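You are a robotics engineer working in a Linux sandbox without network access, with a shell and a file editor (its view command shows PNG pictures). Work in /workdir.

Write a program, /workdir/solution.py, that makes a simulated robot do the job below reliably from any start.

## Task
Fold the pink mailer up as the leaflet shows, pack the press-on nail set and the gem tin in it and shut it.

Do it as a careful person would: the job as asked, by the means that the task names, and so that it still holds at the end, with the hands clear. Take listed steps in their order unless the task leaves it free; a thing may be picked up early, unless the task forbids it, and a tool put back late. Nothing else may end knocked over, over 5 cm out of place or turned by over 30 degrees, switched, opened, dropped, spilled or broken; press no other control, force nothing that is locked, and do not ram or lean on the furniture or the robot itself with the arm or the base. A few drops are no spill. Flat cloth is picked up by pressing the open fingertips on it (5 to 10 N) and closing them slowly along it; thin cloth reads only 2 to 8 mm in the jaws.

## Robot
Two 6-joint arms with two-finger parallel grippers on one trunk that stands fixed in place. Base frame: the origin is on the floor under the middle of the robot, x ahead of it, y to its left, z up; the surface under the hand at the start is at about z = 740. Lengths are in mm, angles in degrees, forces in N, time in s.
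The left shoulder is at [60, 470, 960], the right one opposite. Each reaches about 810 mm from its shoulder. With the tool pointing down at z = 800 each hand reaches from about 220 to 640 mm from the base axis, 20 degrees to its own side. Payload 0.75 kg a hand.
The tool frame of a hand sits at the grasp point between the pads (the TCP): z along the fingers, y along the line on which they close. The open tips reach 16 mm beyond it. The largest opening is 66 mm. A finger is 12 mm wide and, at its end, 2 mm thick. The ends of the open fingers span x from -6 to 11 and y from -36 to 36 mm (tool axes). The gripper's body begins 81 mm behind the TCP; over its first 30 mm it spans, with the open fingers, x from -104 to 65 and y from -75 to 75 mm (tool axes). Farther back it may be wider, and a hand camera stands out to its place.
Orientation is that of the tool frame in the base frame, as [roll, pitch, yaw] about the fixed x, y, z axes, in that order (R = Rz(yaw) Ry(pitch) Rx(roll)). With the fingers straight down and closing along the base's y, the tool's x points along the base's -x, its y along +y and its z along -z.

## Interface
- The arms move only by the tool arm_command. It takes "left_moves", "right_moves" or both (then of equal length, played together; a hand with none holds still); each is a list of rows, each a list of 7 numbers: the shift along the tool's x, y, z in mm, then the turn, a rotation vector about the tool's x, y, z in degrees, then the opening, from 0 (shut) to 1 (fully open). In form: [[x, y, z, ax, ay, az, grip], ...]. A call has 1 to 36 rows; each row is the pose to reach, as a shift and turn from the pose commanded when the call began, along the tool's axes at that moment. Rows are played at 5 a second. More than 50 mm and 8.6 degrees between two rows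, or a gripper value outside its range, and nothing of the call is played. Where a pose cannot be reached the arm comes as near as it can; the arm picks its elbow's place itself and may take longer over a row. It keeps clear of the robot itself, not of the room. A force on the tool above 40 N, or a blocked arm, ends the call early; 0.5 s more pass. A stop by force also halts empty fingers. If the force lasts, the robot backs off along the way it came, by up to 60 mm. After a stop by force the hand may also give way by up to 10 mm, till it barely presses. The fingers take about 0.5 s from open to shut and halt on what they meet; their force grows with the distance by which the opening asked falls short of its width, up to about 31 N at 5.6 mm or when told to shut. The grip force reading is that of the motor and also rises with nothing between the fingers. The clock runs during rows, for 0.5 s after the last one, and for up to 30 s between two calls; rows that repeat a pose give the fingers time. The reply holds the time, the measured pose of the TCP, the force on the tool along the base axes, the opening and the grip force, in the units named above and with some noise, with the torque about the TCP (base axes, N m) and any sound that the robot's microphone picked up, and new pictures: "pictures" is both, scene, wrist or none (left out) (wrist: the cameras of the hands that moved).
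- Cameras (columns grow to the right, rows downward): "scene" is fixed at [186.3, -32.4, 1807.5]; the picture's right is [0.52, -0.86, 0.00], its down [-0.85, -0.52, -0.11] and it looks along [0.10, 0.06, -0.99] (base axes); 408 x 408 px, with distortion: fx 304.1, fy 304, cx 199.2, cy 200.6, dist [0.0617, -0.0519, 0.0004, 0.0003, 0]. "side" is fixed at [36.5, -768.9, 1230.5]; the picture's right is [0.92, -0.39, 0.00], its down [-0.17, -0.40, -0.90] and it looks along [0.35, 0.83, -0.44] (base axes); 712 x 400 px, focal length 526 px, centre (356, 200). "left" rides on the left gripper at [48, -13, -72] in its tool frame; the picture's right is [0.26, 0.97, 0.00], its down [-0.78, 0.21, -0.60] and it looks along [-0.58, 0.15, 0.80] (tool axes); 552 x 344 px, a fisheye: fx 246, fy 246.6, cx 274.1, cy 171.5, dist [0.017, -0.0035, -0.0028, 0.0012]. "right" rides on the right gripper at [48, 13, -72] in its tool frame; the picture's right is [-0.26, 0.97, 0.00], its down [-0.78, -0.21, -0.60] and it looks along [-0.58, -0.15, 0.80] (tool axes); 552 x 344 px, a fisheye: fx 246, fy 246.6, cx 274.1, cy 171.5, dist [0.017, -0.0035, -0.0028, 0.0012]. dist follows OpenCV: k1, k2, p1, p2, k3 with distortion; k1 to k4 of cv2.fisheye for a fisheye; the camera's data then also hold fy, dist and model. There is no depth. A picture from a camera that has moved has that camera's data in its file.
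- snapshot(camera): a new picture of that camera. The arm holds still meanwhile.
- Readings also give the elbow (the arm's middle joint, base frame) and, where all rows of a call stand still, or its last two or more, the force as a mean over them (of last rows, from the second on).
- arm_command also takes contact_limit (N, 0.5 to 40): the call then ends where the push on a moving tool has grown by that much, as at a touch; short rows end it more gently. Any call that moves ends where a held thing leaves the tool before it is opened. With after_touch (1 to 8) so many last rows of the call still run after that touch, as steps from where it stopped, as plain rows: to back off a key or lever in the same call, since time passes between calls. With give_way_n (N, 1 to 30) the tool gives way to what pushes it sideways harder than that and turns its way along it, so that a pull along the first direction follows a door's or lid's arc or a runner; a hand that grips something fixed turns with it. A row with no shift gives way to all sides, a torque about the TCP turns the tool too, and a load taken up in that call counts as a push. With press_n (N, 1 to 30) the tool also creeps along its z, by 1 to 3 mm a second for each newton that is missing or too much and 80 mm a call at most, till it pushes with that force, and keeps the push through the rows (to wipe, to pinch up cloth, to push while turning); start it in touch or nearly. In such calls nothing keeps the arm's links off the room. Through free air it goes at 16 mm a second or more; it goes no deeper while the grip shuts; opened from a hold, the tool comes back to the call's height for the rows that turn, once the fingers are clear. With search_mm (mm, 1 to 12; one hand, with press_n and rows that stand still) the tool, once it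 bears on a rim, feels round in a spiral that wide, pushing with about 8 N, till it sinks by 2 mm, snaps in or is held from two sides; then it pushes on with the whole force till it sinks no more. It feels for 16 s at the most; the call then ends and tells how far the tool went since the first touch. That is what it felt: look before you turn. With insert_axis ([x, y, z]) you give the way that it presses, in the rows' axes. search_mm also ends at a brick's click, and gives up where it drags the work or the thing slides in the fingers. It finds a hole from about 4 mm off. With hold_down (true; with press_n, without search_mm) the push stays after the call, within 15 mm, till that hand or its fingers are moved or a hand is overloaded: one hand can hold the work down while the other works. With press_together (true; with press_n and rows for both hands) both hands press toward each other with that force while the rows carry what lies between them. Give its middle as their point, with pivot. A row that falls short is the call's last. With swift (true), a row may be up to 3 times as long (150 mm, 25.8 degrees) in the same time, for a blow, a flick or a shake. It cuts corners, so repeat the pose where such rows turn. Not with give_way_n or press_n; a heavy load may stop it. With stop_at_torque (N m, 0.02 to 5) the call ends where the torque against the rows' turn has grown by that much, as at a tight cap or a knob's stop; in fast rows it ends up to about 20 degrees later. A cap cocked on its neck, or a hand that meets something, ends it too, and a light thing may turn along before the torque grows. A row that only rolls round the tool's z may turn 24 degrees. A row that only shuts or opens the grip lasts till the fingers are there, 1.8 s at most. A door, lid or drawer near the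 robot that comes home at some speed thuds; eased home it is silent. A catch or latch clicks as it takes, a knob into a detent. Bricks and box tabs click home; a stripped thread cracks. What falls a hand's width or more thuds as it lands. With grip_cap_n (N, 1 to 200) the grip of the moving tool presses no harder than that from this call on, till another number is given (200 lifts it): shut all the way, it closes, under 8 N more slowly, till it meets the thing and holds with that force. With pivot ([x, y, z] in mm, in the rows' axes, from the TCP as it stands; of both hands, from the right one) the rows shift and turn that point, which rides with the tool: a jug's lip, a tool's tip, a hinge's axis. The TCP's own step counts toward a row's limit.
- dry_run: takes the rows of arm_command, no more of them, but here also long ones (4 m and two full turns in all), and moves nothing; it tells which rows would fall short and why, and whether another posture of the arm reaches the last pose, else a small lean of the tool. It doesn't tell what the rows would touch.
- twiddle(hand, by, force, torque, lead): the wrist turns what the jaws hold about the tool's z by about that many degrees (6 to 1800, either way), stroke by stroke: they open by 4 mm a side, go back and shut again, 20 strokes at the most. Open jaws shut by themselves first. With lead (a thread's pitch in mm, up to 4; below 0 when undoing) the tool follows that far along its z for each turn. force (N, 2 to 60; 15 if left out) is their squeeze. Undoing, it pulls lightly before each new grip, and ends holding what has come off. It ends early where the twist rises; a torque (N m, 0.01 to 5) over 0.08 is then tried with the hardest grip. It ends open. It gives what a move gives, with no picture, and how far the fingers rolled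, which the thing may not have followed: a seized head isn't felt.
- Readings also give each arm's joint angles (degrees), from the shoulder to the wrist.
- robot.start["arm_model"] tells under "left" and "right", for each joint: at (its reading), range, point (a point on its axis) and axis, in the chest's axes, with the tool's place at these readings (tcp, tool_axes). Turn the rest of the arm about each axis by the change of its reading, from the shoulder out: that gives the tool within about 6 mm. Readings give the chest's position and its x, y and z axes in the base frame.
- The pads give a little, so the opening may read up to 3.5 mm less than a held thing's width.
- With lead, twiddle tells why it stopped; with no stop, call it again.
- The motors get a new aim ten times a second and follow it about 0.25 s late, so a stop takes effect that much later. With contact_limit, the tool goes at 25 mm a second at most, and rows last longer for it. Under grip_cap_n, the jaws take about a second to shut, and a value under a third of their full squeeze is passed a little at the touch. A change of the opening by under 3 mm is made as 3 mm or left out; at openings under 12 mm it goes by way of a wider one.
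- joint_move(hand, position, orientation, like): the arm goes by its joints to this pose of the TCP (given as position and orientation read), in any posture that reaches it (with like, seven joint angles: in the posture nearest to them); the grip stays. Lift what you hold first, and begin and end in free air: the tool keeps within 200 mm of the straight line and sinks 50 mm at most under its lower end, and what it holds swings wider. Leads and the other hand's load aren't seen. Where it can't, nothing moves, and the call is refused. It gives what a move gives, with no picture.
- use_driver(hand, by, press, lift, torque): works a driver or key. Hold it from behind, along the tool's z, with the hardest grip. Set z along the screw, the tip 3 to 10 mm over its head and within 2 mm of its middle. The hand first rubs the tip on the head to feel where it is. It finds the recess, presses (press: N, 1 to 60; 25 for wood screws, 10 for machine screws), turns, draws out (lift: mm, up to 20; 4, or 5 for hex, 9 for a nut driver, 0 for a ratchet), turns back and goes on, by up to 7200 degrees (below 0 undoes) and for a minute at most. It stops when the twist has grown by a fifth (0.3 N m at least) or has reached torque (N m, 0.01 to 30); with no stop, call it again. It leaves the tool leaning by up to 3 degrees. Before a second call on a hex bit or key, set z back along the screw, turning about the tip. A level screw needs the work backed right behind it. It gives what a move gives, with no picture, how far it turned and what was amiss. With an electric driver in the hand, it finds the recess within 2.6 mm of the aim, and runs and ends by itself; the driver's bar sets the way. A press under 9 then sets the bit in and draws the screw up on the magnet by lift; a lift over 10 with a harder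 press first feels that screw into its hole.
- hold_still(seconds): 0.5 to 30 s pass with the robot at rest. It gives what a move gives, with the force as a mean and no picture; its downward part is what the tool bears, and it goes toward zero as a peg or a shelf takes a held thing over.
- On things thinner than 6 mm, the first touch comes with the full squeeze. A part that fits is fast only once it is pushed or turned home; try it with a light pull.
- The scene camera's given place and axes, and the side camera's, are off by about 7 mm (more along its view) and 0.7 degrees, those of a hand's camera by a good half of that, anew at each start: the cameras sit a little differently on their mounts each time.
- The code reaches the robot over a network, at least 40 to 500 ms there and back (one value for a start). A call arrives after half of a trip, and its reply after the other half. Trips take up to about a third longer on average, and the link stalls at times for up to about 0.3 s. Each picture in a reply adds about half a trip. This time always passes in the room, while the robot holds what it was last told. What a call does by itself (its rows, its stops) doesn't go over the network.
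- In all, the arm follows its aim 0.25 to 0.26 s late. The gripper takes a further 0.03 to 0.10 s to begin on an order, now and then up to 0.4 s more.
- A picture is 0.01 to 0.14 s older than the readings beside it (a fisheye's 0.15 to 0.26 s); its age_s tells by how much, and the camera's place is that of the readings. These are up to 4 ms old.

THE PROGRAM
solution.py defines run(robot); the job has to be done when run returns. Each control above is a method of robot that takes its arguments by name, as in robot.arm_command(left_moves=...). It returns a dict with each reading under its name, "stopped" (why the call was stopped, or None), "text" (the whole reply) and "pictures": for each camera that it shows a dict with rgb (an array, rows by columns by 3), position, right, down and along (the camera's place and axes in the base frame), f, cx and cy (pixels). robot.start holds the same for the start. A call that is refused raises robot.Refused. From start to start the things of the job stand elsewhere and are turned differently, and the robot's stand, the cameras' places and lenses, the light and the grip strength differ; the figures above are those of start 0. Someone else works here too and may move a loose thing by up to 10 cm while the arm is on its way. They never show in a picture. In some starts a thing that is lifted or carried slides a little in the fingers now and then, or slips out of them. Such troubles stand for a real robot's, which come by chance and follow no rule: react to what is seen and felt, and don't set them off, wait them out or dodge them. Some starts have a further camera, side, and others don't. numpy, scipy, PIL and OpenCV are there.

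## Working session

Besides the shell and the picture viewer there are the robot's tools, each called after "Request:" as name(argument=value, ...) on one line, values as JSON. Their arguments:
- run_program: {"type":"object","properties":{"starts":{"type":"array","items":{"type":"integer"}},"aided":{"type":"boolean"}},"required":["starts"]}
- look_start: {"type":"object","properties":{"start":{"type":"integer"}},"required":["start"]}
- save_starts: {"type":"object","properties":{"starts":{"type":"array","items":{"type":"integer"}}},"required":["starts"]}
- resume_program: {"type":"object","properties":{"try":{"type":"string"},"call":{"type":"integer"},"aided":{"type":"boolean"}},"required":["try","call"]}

Start 0 reads:
time: 0.0
left_position: [384.6, 324.9, 975.1]
left_orientation: [179.5, -1.0, 179.8]
left_force: [-0.4, 0.2, -0.2]
left_ft_torque: [-0.05, -0.05, 0.03]
left_opening: 66.1
left_finger_force: 0.0
left_joint angles: [24.1, 2.2, 0.0, 103.8, 0.0, 75.2, 23.9]
left_elbow: [125.1, 441.3, 1257.1]
right_position: [283.0, -54.3, 1028.6]
right_orientation: [-179.0, -0.5, -179.6]
right_force: [0.6, -0.1, 0.1]
right_ft_torque: [-0.01, 0.06, -0.03]
right_opening: 66.1
right_finger_force: 0.1
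right_joint angles: [61.8, 24.0, 0.0, 62.5, 0.0, 94.7, 61.3]
right_elbow: [143.1, -315.0, 1210.0]
chest position: [-0.0, 0.1, 960.2]
chest axes: [[1.0, 0.0, 0.0], [0.0, 1.0, 0.0], [0.0, 0.0, 1.0]]
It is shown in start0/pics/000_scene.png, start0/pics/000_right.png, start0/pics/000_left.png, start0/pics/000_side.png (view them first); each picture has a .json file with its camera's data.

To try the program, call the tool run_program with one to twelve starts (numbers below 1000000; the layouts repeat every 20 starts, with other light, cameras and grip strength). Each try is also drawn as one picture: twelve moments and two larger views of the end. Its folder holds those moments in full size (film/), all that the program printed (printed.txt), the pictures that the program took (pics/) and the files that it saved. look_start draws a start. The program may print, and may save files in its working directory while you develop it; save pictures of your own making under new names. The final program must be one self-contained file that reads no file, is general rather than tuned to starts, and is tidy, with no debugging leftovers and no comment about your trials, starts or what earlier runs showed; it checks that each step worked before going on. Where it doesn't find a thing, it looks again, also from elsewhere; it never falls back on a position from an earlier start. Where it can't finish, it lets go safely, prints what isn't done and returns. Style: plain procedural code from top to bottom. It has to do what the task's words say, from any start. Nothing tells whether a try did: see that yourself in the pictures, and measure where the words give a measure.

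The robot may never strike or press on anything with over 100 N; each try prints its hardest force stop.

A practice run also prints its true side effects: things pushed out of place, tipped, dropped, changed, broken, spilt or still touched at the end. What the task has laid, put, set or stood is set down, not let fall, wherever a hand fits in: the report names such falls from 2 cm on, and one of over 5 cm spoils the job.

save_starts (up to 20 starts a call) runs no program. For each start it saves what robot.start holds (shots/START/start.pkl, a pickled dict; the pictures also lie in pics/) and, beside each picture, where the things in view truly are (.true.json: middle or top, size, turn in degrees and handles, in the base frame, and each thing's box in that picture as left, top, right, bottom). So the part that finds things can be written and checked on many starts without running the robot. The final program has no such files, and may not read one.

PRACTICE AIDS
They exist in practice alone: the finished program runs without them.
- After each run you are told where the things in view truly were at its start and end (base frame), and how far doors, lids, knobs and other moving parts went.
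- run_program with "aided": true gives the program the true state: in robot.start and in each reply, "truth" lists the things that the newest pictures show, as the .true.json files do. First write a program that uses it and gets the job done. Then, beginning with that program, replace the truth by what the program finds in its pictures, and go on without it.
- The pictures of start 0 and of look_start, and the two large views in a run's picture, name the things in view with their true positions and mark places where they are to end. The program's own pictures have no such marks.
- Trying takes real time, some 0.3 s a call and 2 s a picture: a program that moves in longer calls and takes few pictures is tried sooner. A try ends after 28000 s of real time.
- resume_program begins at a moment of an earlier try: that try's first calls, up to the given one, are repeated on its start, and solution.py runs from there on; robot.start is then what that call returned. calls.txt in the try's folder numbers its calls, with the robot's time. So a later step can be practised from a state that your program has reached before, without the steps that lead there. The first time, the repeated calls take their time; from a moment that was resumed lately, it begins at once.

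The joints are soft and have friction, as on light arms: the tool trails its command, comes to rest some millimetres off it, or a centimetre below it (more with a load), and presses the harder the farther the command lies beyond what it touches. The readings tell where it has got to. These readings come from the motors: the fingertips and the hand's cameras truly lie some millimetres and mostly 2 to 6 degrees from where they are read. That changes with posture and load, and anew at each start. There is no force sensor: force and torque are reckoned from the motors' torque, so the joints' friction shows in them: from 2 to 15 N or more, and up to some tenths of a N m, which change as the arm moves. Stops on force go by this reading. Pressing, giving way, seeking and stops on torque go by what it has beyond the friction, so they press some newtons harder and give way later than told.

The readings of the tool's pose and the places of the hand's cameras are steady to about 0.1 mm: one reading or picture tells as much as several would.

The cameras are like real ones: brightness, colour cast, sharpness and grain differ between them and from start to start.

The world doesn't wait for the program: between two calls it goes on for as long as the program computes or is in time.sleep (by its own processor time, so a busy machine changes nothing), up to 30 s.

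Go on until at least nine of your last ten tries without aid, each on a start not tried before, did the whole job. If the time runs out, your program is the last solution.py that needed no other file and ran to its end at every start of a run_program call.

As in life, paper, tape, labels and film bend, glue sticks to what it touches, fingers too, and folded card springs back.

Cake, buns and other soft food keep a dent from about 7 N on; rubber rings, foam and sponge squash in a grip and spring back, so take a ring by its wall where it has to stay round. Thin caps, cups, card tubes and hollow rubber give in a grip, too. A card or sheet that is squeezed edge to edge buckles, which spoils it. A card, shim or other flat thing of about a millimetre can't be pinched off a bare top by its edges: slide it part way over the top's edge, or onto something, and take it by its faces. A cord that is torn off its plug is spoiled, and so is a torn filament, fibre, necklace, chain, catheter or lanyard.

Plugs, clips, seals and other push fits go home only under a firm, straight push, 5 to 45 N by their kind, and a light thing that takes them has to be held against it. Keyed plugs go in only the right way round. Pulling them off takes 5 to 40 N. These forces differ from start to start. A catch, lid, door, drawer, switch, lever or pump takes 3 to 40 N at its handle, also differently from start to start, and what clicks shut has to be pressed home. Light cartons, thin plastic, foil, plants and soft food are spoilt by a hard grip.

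```bash
cd /workdir; ls -laR . | head -60; for f in start0/pics/*.json; do echo $f; cat $f; echo; done; nproc; free -g; python3 -V
```

```text
.:
total 16
drwxr-xr-x  4 agent agent 4096 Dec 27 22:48 .
drwxr-xr-x 22 root  root  4096 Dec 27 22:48 ..
drwxr-xr-x  2 agent agent 4096 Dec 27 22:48 pics
drwxr-xr-x  3 agent agent 4096 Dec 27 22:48 start0

./pics:
total 8
drwxr-xr-x 2 agent agent 4096 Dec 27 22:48 .
drwxr-xr-x 4 agent agent 4096 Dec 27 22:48 ..

./start0:
total 12
drwxr-xr-x 3 agent agent 4096 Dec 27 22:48 .
drwxr-xr-x 4 agent agent 4096 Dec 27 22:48 ..
drwxr-xr-x 2 agent agent 4096 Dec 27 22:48 pics

./start0/pics:
total 1188
drwxr-xr-x 2 agent agent   4096 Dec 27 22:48 .
drwxr-xr-x 3 agent agent   4096 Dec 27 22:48 ..
-rw-r--r-- 1 agent agent    271 Jan  1  1970 000_left.json
-rw-r--r-- 1 agent agent 268447 Jan  1  1970 000_left.png
-rw-r--r-- 1 agent agent    272 Jan  1  1970 000_right.json
-rw-r--r-- 1 agent agent 260760 Jan  1  1970 000_right.png
-rw-r--r-- 1 agent agent    273 Jan  1  1970 000_scene.json
-rw-r--r-- 1 agent agent 264321 Jan  1  1970 000_scene.png
-rw-r--r-- 1 agent agent    196 Jan  1  1970 000_side.json
-rw-r--r-- 1 agent agent 392215 Jan  1  1970 000_side.png
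start0/pics/000_left.json
{"position": [337.3, 311.9, 1047.3], "right": [-0.2541, 0.9671, 0.0134], "down": [0.7863, 0.1985, 0.585], "along": [0.5631, 0.1591, -0.8109], "f": 246.0, "cx": 274.1, "cy": 171.5, "fy": 246.6, "dist": [0.017, -0.0035, -0.0028, 0.0012], "model": "fisheye", "age_s": 0.238}
start0/pics/000_right.json
{"position": [235.1, -40.7, 1101.7], "right": [0.2483, 0.9685, -0.0184], "down": [0.7826, -0.1893, 0.5931], "along": [0.571, -0.1616, -0.805], "f": 246.0, "cx": 274.1, "cy": 171.5, "fy": 246.6, "dist": [0.017, -0.0035, -0.0028, 0.0012], "model": "fisheye", "age_s": 0.175}
start0/pics/000_scene.json
{"position": [186.3, -32.4, 1807.5], "right": [0.5184, -0.8552, 0.0], "down": [-0.8497, -0.515, -0.1132], "along": [0.0968, 0.0587, -0.9936], "f": 304.1, "cx": 199.2, "cy": 200.6, "fy": 304.0, "dist": [0.0617, -0.0519, 0.0004, 0.0003, 0], "model": "radial", "age_s": 0.118}
start0/pics/000_side.json
{"position": [36.5, -768.9, 1230.5], "right": [0.9196, -0.3929, 0.0], "down": [-0.1717, -0.4017, -0.8995], "along": [0.3535, 0.8272, -0.4369], "f": 526.1, "cx": 356.0, "cy": 200.0, "age_s": 0.094}
2
               total        used        free      shared  buff/cache   available
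Mem:               3           0           3           0           0           3
Swap:              0           0           0
Python 3.13.15
```

View /workdir/start0/pics/000_scene.png

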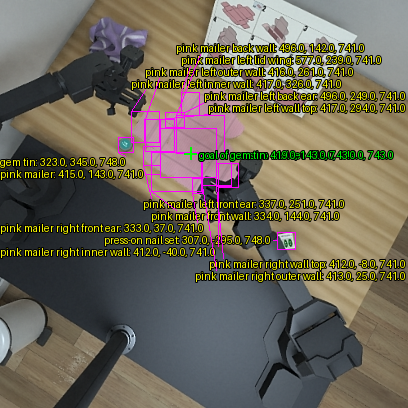

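View /workdir/start0/pics/000_right.png

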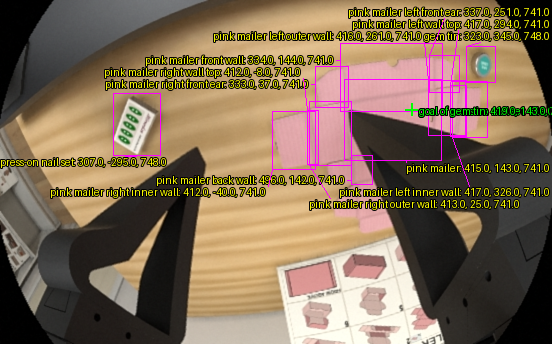

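View /workdir/start0/pics/000_left.png

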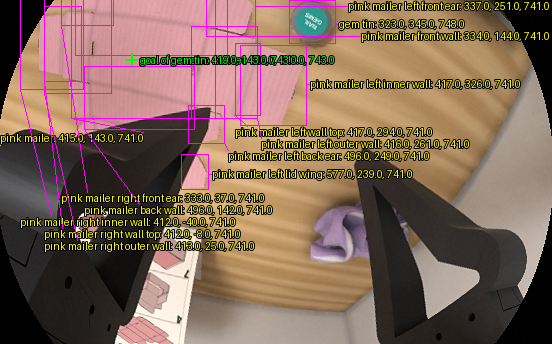

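View /workdir/start0/pics/000_side.png

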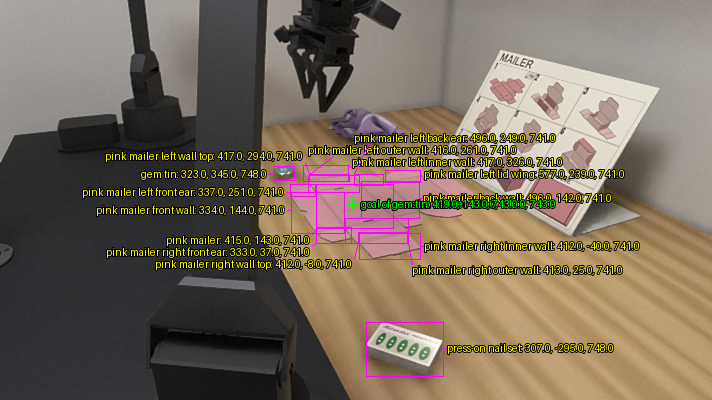

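Request:
save_starts(starts=[0,1,2,3,4,5,6,7,8,9,10,11,12,13,14,15,16,17,18,19])

```text
shots/0: start.pkl, pics/000_scene.true.json, pics/000_right.true.json, pics/000_left.true.json, pics/000_side.true.json
shots/1: start.pkl, pics/000_scene.true.json, pics/000_right.true.json, pics/000_left.true.json, pics/000_side.true.json
shots/2: start.pkl, pics/000_scene.true.json, pics/000_right.true.json, pics/000_left.true.json, pics/000_side.true.json
shots/3: start.pkl, pics/000_scene.true.json, pics/000_right.true.json, pics/000_left.true.json, pics/000_side.true.json
shots/4: start.pkl, pics/000_scene.true.json, pics/000_right.true.json, pics/000_left.true.json, pics/000_side.true.json
shots/5: start.pkl, pics/000_scene.true.json, pics/000_right.true.json, pics/000_left.true.json, pics/000_side.true.json
shots/6: start.pkl, pics/000_scene.true.json, pics/000_right.true.json, pics/000_left.true.json, pics/000_side.true.json
shots/7: start.pkl, pics/000_scene.true.json, pics/000_right.true.json, pics/000_left.true.json, pics/000_side.true.json
shots/8: start.pkl, pics/000_scene.true.json, pics/000_right.true.json, pics/000_left.true.json, pics/000_side.true.json
shots/9: start.pkl, pics/000_scene.true.json, pics/000_right.true.json, pics/000_left.true.json, pics/000_side.true.json
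shots/10: start.pkl, pics/000_scene.true.json, pics/000_right.true.json, pics/000_left.true.json, pics/000_side.true.json
shots/11: start.pkl, pics/000_scene.true.json, pics/000_right.true.json, pics/000_left.true.json, pics/000_side.true.json
shots/12: start.pkl, pics/000_scene.true.json, pics/000_right.true.json, pics/000_left.true.json, pics/000_side.true.json
shots/13: start.pkl, pics/000_scene.true.json, pics/000_right.true.json, pics/000_left.true.json, pics/000_side.true.json
shots/14: start.pkl, pics/000_scene.true.json, pics/000_right.true.json, pics/000_left.true.json, pics/000_side.true.json
shots/15: start.pkl, pics/000_scene.true.json, pics/000_right.true.json, pics/000_left.true.json, pics/000_side.true.json
shots/16: start.pkl, pics/000_scene.true.json, pics/000_right.true.json, pics/000_left.true.json, pics/000_side.true.json
shots/17: start.pkl, pics/000_scene.true.json, pics/000_right.true.json, pics/000_left.true.json, pics/000_side.true.json
shots/18: start.pkl, pics/000_scene.true.json, pics/000_right.true.json, pics/000_left.true.json, pics/000_side.true.json
shots/19: start.pkl, pics/000_scene.true.json, pics/000_right.true.json, pics/000_left.true.json, pics/000_side.true.json
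```

```bash
cd /workdir; ls -R shots/0; cat shots/0/pics/000_scene.true.json; echo; python3 -c "
import pickle
d=pickle.load(open('shots/0/start.pkl','rb'))
for k,v in d.items():
    if k=='pictures':
        for c,p in v.items(): print(c,{a:(b if a!='rgb' else b.shape) for a,b in p.items()})
    else: print(k,':',v)
"
```

```text
shots/0:
pics
start.pkl

shots/0/pics:
000_left.json
000_left.png
000_left.true.json
000_right.json
000_right.png
000_right.true.json
000_scene.json
000_scene.png
000_scene.true.json
000_side.json
000_side.png
000_side.true.json
{"time_s": 0.0, "things": [{"name": "pink mailer", "centre": [415.0, 143.0, 741.0], "size": [176.0, 103.0, 3.0], "yaw": -91.0, "tilt": 0, "foot_top_z": [740.0, 743.0], "box": [160, 128, 216, 177]}, {"name": "press-on nail set", "centre": [307.0, -295.0, 748.0], "size": [88.0, 54.0, 17.0], "yaw": -49.0, "tilt": 0, "foot_top_z": [740.0, 757.0], "box": [277, 232, 295, 249]}, {"name": "pink mailer inside", "top": [419.0, 143.0, 743.0], "size": [132.0, 76.0], "yaw": -91.0}, {"name": "gem tin", "centre": [323.0, 345.0, 748.0], "size": [48.0, 48.0, 17.0], "yaw": -101.0, "tilt": 0, "foot_top_z": [740.0, 757.0], "box": [118, 137, 133, 152]}, {"name": "pink mailer left inner wall", "centre": [417.0, 326.0, 741.0], "handles": [[418.0, 347.0, 741.0]], "moves": "turns", "axis": [1.0, -0.01, 0.0], "pivot": [417.0, 297.0, 741.0], "now": -0.0, "shut_open": [90.0, 0.0], "box": [131, 111, 159, 142]}, {"name": "pink mailer left wall top", "centre": [417.0, 294.0, 741.0], "moves": "turns", "axis": [1.0, -0.01, 0.0], "pivot": [417.0, 290.0, 741.0], "now": -0.0, "shut_open": [90.0, 0.0], "box": [144, 119, 160, 142]}, {"name": "pink mailer left outer wall", "centre": [416.0, 261.0, 741.0], "moves": "turns", "axis": [1.0, -0.01, 0.0], "pivot":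 [416.0, 231.0, 741.0], "now": -0.0, "shut_open": [90.0, 0.0], "box": [145, 119, 174, 151]}, {"name": "pink mailer left front ear", "centre": [337.0, 251.0, 741.0], "handles": [[341.0, 268.0, 741.0]], "moves": "turns", "axis": [1.0, -0.01, 0.0], "pivot": [334.0, 229.0, 741.0], "now": -0.0, "shut_open": [90.0, 0.0], "box": [143, 146, 160, 165]}, {"name": "pink mailer left back ear", "centre": [496.0, 249.0, 741.0], "handles": [[492.0, 266.0, 741.0]], "moves": "turns", "axis": [1.0, -0.01, 0.0], "pivot": [498.0, 227.0, 741.0], "now": 0.0, "shut_open": [90.0, 0.0], "box": [165, 112, 184, 127]}, {"name": "pink mailer front wall", "centre": [334.0, 144.0, 741.0], "moves": "turns", "axis": [0.01, 1.0, 0.0], "pivot": [363.0, 144.0, 741.0], "now": 0.0, "shut_open": [90.0, 0.0], "box": [151, 152, 201, 191]}, {"name": "pink mailer right front ear", "centre": [333.0, 37.0, 741.0], "handles": [[337.0, 20.0, 741.0]], "moves": "turns", "axis": [-1.0, 0.01, 0.0], "pivot": [332.0, 59.0, 741.0], "now": -0.0, "shut_open": [90.0, 0.0], "box": [192, 178, 202, 193]}, {"name": "pink mailer left lid wing", "centre": [577.0, 239.0, 741.0], "handles": [[587.0, 259.0, 741.0]], "moves": "turns", "axis": [1.0, -0.01, 0.0], "pivot": [574.0, 218.0, 741.0], "now": 0.0, "shut_open": [90.0, 0.0], "box": [181, 92, 199, 115]}, {"name": "pink mailer back wall", "centre": [496.0, 142.0, 741.0], "moves": "turns", "axis": [-0.01, -1.0, 0.0], "pivot": [466.0, 142.0, 741.0], "now": -0.0, "shut_open": [90.0, 0.0], "box": [176, 115, 224, 153]}, {"name": "pink mailer right inner wall", "centre": [412.0, -40.0, 741.0], "handles": [[412.0, -61.0, 741.0]], "moves": "turns", "axis": [-1.0, 0.01, 0.0], "pivot": [412.0, -11.0, 741.0], "now": -0.0, "shut_open": [90.0, 0.0], "box": [218, 163, 238, 187]}, {"name": "pink mailer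 right wall top", "centre": [412.0, -8.0, 741.0], "moves": "turns", "axis": [-1.0, 0.01, 0.0], "pivot": [412.0, -4.0, 741.0], "now": -0.0, "shut_open": [90.0, 0.0], "box": [216, 163, 231, 186]}, {"name": "pink mailer right outer wall", "centre": [413.0, 25.0, 741.0], "moves": "turns", "axis": [-1.0, 0.01, 0.0], "pivot": [413.0, 55.0, 741.0], "now": -0.0, "shut_open": [90.0, 0.0], "box": [202, 153, 231, 185]}]}
stopped : None
text : time: 0.0
left_position: [384.6, 324.9, 975.1]
left_orientation: [179.5, -1.0, 179.8]
left_force: [-0.4, 0.2, -0.2]
left_ft_torque: [-0.05, -0.05, 0.03]
left_opening: 66.1
left_finger_force: 0.0
left_joint angles: [24.1, 2.2, 0.0, 103.8, 0.0, 75.2, 23.9]
left_elbow: [125.1, 441.3, 1257.1]
right_position: [283.0, -54.3, 1028.6]
right_orientation: [-179.0, -0.5, -179.6]
right_force: [0.6, -0.1, 0.1]
right_ft_torque: [-0.01, 0.06, -0.03]
right_opening: 66.1
right_finger_force: 0.1
right_joint angles: [61.8, 24.0, 0.0, 62.5, 0.0, 94.7, 61.3]
right_elbow: [143.1, -315.0, 1210.0]
chest position: [-0.0, 0.1, 960.2]
chest axes: [[1.0, 0.0, 0.0], [0.0, 1.0, 0.0], [0.0, 0.0, 1.0]]
time : 0.0
left_position : [384.6, 324.9, 975.1]
left_orientation : [179.5, -1.0, 179.8]
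left_force : [-0.4, 0.2, -0.2]
left_ft_torque : [-0.05, -0.05, 0.03]
left_opening : 66.1
left_finger_force : 0.0
left_joint angles : [24.1, 2.2, 0.0, 103.8, 0.0, 75.2, 23.9]
left_elbow : [125.1, 441.3, 1257.1]
right_position : [283.0, -54.3, 1028.6]
right_orientation : [-179.0, -0.5, -179.6]
right_force : [0.6, -0.1, 0.1]
right_ft_torque : [-0.01, 0.06, -0.03]
right_opening : 66.1
right_finger_force : 0.1
right_joint angles : [61.8, 24.0, 0.0, 62.5, 0.0, 94.7, 61.3]
right_elbow : [143.1, -315.0, 1210.0]
chest position : [-0.0, 0.1, 960.2]
chest axes : [[1.0, 0.0, 0.0], [0.0, 1.0, 0.0], [0.0, 0.0, 1.0]]
scene {'position': array([ 186.3,  -32.4, 1807.5]), 'right': array([ 0.5184, -0.8552,  0.    ]), 'down': array([-0.8497, -0.515 , -0.1132]), 'along': array([ 0.0968,  0.0587, -0.9936]), 'f': 304.1, 'cx': 199.2, 'cy': 200.6, 'fy': 304.0, 'dist': array([ 0.0617, -0.0519,  0.0004,  0.0003,  0.    ]), 'model': 'radial', 'age_s': 0.118, 'rgb': (408, 408, 3)}
right {'position': array([ 235.1,  -40.7, 1101.7]), 'right': array([ 0.2483,  0.9685, -0.0184]), 'down': array([ 0.7826, -0.1893,  0.5931]), 'along': array([ 0.571 , -0.1616, -0.805 ]), 'f': 246.0, 'cx': 274.1, 'cy': 171.5, 'fy': 246.6, 'dist': array([ 0.017 , -0.0035, -0.0028,  0.0012]), 'model': 'fisheye', 'age_s': 0.175, 'rgb': (344, 552, 3)}
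left {'position': array([ 337.3,  311.9, 1047.3]), 'right': array([-0.2541,  0.9671,  0.0134]), 'down': array([0.7863, 0.1985, 0.585 ]), 'along': array([ 0.5631,  0.1591, -0.8109]), 'f': 246.0, 'cx': 274.1, 'cy': 171.5, 'fy': 246.6, 'dist': array([ 0.017 , -0.0035, -0.0028,  0.0012]), 'model': 'fisheye', 'age_s': 0.238, 'rgb': (344, 552, 3)}
side {'position': array([  36.5, -768.9, 1230.5]), 'right': array([ 0.9196, -0.3929,  0.    ]), 'down': array([-0.1717, -0.4017, -0.8995]), 'along': array([ 0.3535,  0.8272, -0.4369]), 'f': 526.1, 'cx': 356.0, 'cy': 200.0, 'age_s': 0.094, 'rgb': (400, 712, 3)}
arm_model : {'left': {'at': [24.07, 2.21, 0.0, 103.78, -0.01, 75.18, 23.87], 'range': [[-175.0, 175.0], [-104.0, 70.0], [0.0, 0.0], [2.0, 178.0], [-175.0, 175.0], [-105.0, 126.0], [-175.0, 175.0]], 'point': [[60.0, 470.0, -48.0], [60.0, 470.0, 0.0], [60.0, 470.0, 0.0], [124.9, 441.0, 297.5], [300.4, 362.6, 242.4], [388.2, 323.4, 214.8], [386.2, 324.3, 110.1]], 'axis': [[0.0, 0.0, -1.0], [0.4079, 0.913, 0.0], [0.0, 0.0, 0.0], [0.4079, 0.913, 0.0], [-0.8777, 0.3921, 0.2755], [0.4079, 0.913, 0.0001], [0.0186, -0.0084, 0.9998]], 'slides': [False, False, False, False, False, False, False], 'tcp': [384.6, 325.1, 15.1], 'tool_axes': [[-0.9998, 0.0027, 0.0178], [0.0029, 1.0, 0.0084], [-0.0178, 0.0084, -0.9998]]}, 'right': {'at': [61.77, 23.99, 0.0, 62.51, 0.03, 94.67, 61.33], 'range': [[-175.0, 175.0], [-104.0, 70.0], [0.0, 0.0], [2.0, 178.0], [-175.0, 175.0], [-105.0, 126.0], [-175.0, 175.0]], 'point': [[60.0, -470.0, -48.1], [60.0, -470.0, 0.0], [60.0, -470.0, 0.0], [143.4, -314.6, 249.9], [237.8, -138.7, 262.1], [285.1, -50.8, 268.2], [284.0, -52.6, 163.5]], 'axis': [[0.0, 0.0, 1.0], [-0.8811, 0.473, 0.0], [0.0, 0.0, 0.0], [-0.8811, 0.473, 0.0], [0.4721, 0.8794, 0.0611], [-0.8811, 0.473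, 0.0005], [-0.0101, -0.0178, -0.9998]], 'slides': [False, False, False, False, False, False, False], 'tcp': [283.1, -54.3, 68.5], 'tool_axes': [[-0.9999, -0.0068, 0.0095], [-0.007, 0.9998, -0.0177], [-0.0093, -0.0177, -0.9998]]}}
```

```bash
cd /workdir; mkdir -p v; cat > tools.py <<'E'
import pickle, json, numpy as np, cv2
from PIL import Image
def load(s): return pickle.load(open(f'/workdir/shots/{s}/start.pkl','rb'))
def truth(s):
    import glob
    T={}
    for f in glob.glob(f'/workdir/shots/{s}/pics/*.true.json'):
        for t in json.load(open(f))['things']: T[t['name']]=t
    return T
E
python3 -c "
from tools import *
d=load(0)
for c,p in d['pictures'].items():
    im=Image.fromarray(p['rgb']); im=im.resize((im.width*3,im.height*3),Image.LANCZOS); im.save(f'v/s0_{c}.png')
for s in range(20):
    T=truth(s); d=load(s)
    print(s,list(d['pictures']),d['left_position'],d['right_position'])
    for n,t in T.items():
        if 'size' in t: print('   ',n,t.get('centre',t.get('top')),t['size'],t['yaw'])
print(sorted(set(n for s in range(20) for n in truth(s))))
"
```

```text
0 ['scene', 'right', 'left', 'side'] [384.6, 324.9, 975.1] [283.0, -54.3, 1028.6]
    pink mailer [415.0, 143.0, 741.0] [176.0, 103.0, 3.0] -91.0
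    press-on nail set [307.0, -295.0, 748.0] [88.0, 54.0, 17.0] -49.0
    pink mailer inside [419.0, 143.0, 743.0] [132.0, 76.0] -91.0
    gem tin [323.0, 345.0, 748.0] [48.0, 48.0, 17.0] -101.0
1 ['scene', 'right', 'left', 'side'] [375.3, 183.4, 967.3] [263.9, -118.0, 1067.2]
    pink mailer [404.0, 8.0, 741.0] [176.0, 103.0, 3.0] -59.0
    press-on nail set [358.0, -247.0, 748.0] [88.0, 54.0, 17.0] -73.0
    pink mailer inside [407.0, 11.0, 743.0] [132.0, 76.0] -59.0
    gem tin [382.0, 370.0, 748.0] [48.0, 48.0, 17.0] -69.0
2 ['scene', 'right', 'left', 'side'] [326.1, 136.9, 1022.9] [383.2, -163.3, 983.2]
    pink mailer [307.0, -19.0, 741.0] [176.0, 103.0, 3.0] -78.0
    press-on nail set [297.0, -291.0, 748.0] [88.0, 54.0, 17.0] 38.0
    pink mailer inside [311.0, -18.0, 743.0] [132.0, 76.0] -78.0
    gem tin [262.0, 343.0, 748.0] [48.0, 48.0, 17.0] -75.0
3 ['scene', 'right', 'left', 'side'] [431.8, 293.2, 1021.7] [287.5, -16.7, 1060.8]
    pink mailer [353.0, 129.0, 741.0] [176.0, 103.0, 3.0] -61.0
    press-on nail set [294.0, -263.0, 748.0] [88.0, 54.0, 17.0] -168.0
    pink mailer inside [356.0, 131.0, 743.0] [132.0, 76.0] -61.0
    gem tin [323.0, 365.0, 748.0] [48.0, 48.0, 17.0] -113.0
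4 ['scene', 'right', 'left', 'side'] [361.5, 209.7, 1020.2] [324.4, -140.2, 1036.1]
    pink mailer [322.0, 29.0, 741.0] [176.0, 103.0, 3.0] -104.0
    press-on nail set [328.0, -284.0, 748.0] [88.0, 54.0, 17.0] -117.0
    pink mailer inside [326.0, 28.0, 743.0] [132.0, 76.0] -104.0
    gem tin [337.0, 297.0, 748.0] [48.0, 48.0, 17.0] -73.0
5 ['scene', 'right', 'left', 'side'] [345.8, 73.1, 1015.2] [363.6, -205.5, 1051.1]
    pink mailer [382.0, -37.0, 741.0] [176.0, 103.0, 3.0] -143.0
    press-on nail set [324.0, -354.0, 748.0] [88.0, 54.0, 17.0] 29.0
    pink mailer inside [385.0, -40.0, 743.0] [132.0, 76.0] -143.0
    gem tin [337.0, 281.0, 748.0] [48.0, 48.0, 17.0] -107.0
6 ['scene', 'right', 'left', 'side'] [440.5, 402.6, 1058.0] [287.3, -15.8, 1068.2]
    pink mailer [394.0, 128.0, 741.0] [176.0, 103.0, 3.0] -45.0
    press-on nail set [300.0, -284.0, 748.0] [88.0, 54.0, 17.0] -5.0
    pink mailer inside [397.0, 131.0, 743.0] [132.0, 76.0] -45.0
    gem tin [281.0, 371.0, 748.0] [48.0, 48.0, 17.0] -124.0
7 ['scene', 'right', 'left', 'side'] [328.4, 353.2, 981.3] [286.5, 9.9, 989.4]
    pink mailer [437.0, 182.0, 741.0] [176.0, 103.0, 3.0] -65.0
    press-on nail set [338.0, -193.0, 748.0] [88.0, 54.0, 17.0] -10.0
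    pink mailer inside [440.0, 184.0, 743.0] [132.0, 76.0] -65.0
    gem tin [360.0, 405.0, 748.0] [48.0, 48.0, 17.0] -90.0
8 ['scene', 'right', 'left', 'side'] [283.1, 60.3, 1045.8] [423.0, -343.7, 968.0]
    pink mailer [395.0, -107.0, 741.0] [176.0, 103.0, 3.0] -124.0
    press-on nail set [346.0, -364.0, 748.0] [88.0, 54.0, 17.0] 51.0
    pink mailer inside [399.0, -109.0, 743.0] [132.0, 76.0] -124.0
    gem tin [283.0, 250.0, 748.0] [48.0, 48.0, 17.0] -82.0
9 ['scene', 'right', 'left', 'side'] [351.1, 226.8, 1040.5] [348.3, -48.6, 974.7]
    pink mailer [345.0, 79.0, 741.0] [176.0, 103.0, 3.0] -94.0
    press-on nail set [322.0, -203.0, 748.0] [88.0, 54.0, 17.0] -110.0
    pink mailer inside [349.0, 79.0, 743.0] [132.0, 76.0] -94.0
    gem tin [309.0, 400.0, 748.0] [48.0, 48.0, 17.0] -125.0
10 ['scene', 'right', 'left', 'side'] [376.5, 180.1, 1003.8] [341.8, -83.8, 1003.5]
    pink mailer [386.0, 30.0, 741.0] [176.0, 103.0, 3.0] -68.0
    press-on nail set [334.0, -214.0, 748.0] [88.0, 54.0, 17.0] 19.0
    pink mailer inside [389.0, 32.0, 743.0] [132.0, 76.0] -68.0
    gem tin [364.0, 359.0, 748.0] [48.0, 48.0, 17.0] -113.0
11 ['scene', 'right', 'left', 'side'] [329.2, 127.8, 1023.4] [360.8, -210.2, 1042.0]
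    pink mailer [355.0, -54.0, 741.0] [176.0, 103.0, 3.0] -56.0
    press-on nail set [300.0, -265.0, 748.0] [88.0, 54.0, 17.0] 140.0
    pink mailer inside [358.0, -52.0, 743.0] [132.0, 76.0] -56.0
    gem tin [278.0, 295.0, 748.0] [48.0, 48.0, 17.0] -71.0
12 ['scene', 'right', 'left', 'side'] [379.3, 369.8, 1067.2] [287.4, -0.7, 1038.9]
    pink mailer [371.0, 172.0, 741.0] [176.0, 103.0, 3.0] -110.0
    press-on nail set [337.0, -208.0, 748.0] [88.0, 54.0, 17.0] 53.0
    pink mailer inside [375.0, 171.0, 743.0] [132.0, 76.0] -110.0
    gem tin [346.0, 419.0, 748.0] [48.0, 48.0, 17.0] -129.0
13 ['scene', 'right', 'left', 'side'] [432.2, 377.9, 1002.5] [287.6, -17.9, 1047.1]
    pink mailer [343.0, 93.0, 741.0] [176.0, 103.0, 3.0] -115.0
    press-on nail set [286.0, -244.0, 748.0] [88.0, 54.0, 17.0] -100.0
    pink mailer inside [347.0, 92.0, 743.0] [132.0, 76.0] -115.0
    gem tin [284.0, 370.0, 748.0] [48.0, 48.0, 17.0] -77.0
14 ['scene', 'right', 'left', 'side'] [427.4, 343.2, 975.6] [343.1, -78.4, 983.0]
    pink mailer [386.0, 74.0, 741.0] [176.0, 103.0, 3.0] -113.0
    press-on nail set [327.0, -246.0, 748.0] [88.0, 54.0, 17.0] -45.0
    pink mailer inside [390.0, 73.0, 743.0] [132.0, 76.0] -113.0
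    gem tin [391.0, 351.0, 748.0] [48.0, 48.0, 17.0] -118.0
15 ['scene', 'right', 'left', 'side'] [349.5, 46.4, 999.4] [386.9, -263.7, 1031.2]
    pink mailer [355.0, -55.0, 741.0] [176.0, 103.0, 3.0] -87.0
    press-on nail set [301.0, -394.0, 748.0] [88.0, 54.0, 17.0] -100.0
    pink mailer inside [359.0, -55.0, 743.0] [132.0, 76.0] -87.0
    gem tin [324.0, 247.0, 748.0] [48.0, 48.0, 17.0] -60.0
16 ['scene', 'right', 'left', 'side'] [373.5, 187.0, 1006.8] [278.1, -76.0, 1057.1]
    pink mailer [375.0, 3.0, 741.0] [176.0, 103.0, 3.0] -62.0
    press-on nail set [318.0, -299.0, 748.0] [88.0, 54.0, 17.0] -7.0
    pink mailer inside [379.0, 5.0, 743.0] [132.0, 76.0] -62.0
    gem tin [308.0, 363.0, 748.0] [48.0, 48.0, 17.0] -86.0
17 ['scene', 'right', 'left', 'side'] [407.1, 332.3, 1013.2] [345.7, -63.6, 968.4]
    pink mailer [406.0, 109.0, 741.0] [176.0, 103.0, 3.0] -75.0
    press-on nail set [319.0, -176.0, 748.0] [88.0, 54.0, 17.0] 45.0
    pink mailer inside [410.0, 110.0, 743.0] [132.0, 76.0] -75.0
    gem tin [337.0, 379.0, 748.0] [48.0, 48.0, 17.0] -102.0
18 ['scene', 'right', 'left', 'side'] [363.8, 206.9, 1042.7] [379.9, -172.2, 981.0]
    pink mailer [347.0, 48.0, 741.0] [176.0, 103.0, 3.0] -82.0
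    press-on nail set [299.0, -318.0, 748.0] [88.0, 54.0, 17.0] -120.0
    pink mailer inside [351.0, 49.0, 743.0] [132.0, 76.0] -82.0
    gem tin [313.0, 308.0, 748.0] [48.0, 48.0, 17.0] -62.0
19 ['scene', 'right', 'left', 'side'] [342.2, 339.4, 977.9] [286.6, -4.4, 943.9]
    pink mailer [415.0, 125.0, 741.0] [176.0, 103.0, 3.0] -68.0
    press-on nail set [301.0, -213.0, 748.0] [88.0, 54.0, 17.0] -56.0
    pink mailer inside [419.0, 126.0, 743.0] [132.0, 76.0] -68.0
    gem tin [285.0, 412.0, 748.0] [48.0, 48.0, 17.0] -104.0
['gem tin', 'pink mailer', 'pink mailer back wall', 'pink mailer front wall', 'pink mailer inside', 'pink mailer left back ear', 'pink mailer left front ear', 'pink mailer left inner wall', 'pink mailer left lid wing', 'pink mailer left outer wall', 'pink mailer left wall top', 'pink mailer lid', 'pink mailer right back ear', 'pink mailer right front ear', 'pink mailer right inner wall', 'pink mailer right lid wing', 'pink mailer right outer wall', 'pink mailer right wall top', 'pink mailer tuck flap', 'press-on nail set', 'purple towel']
```

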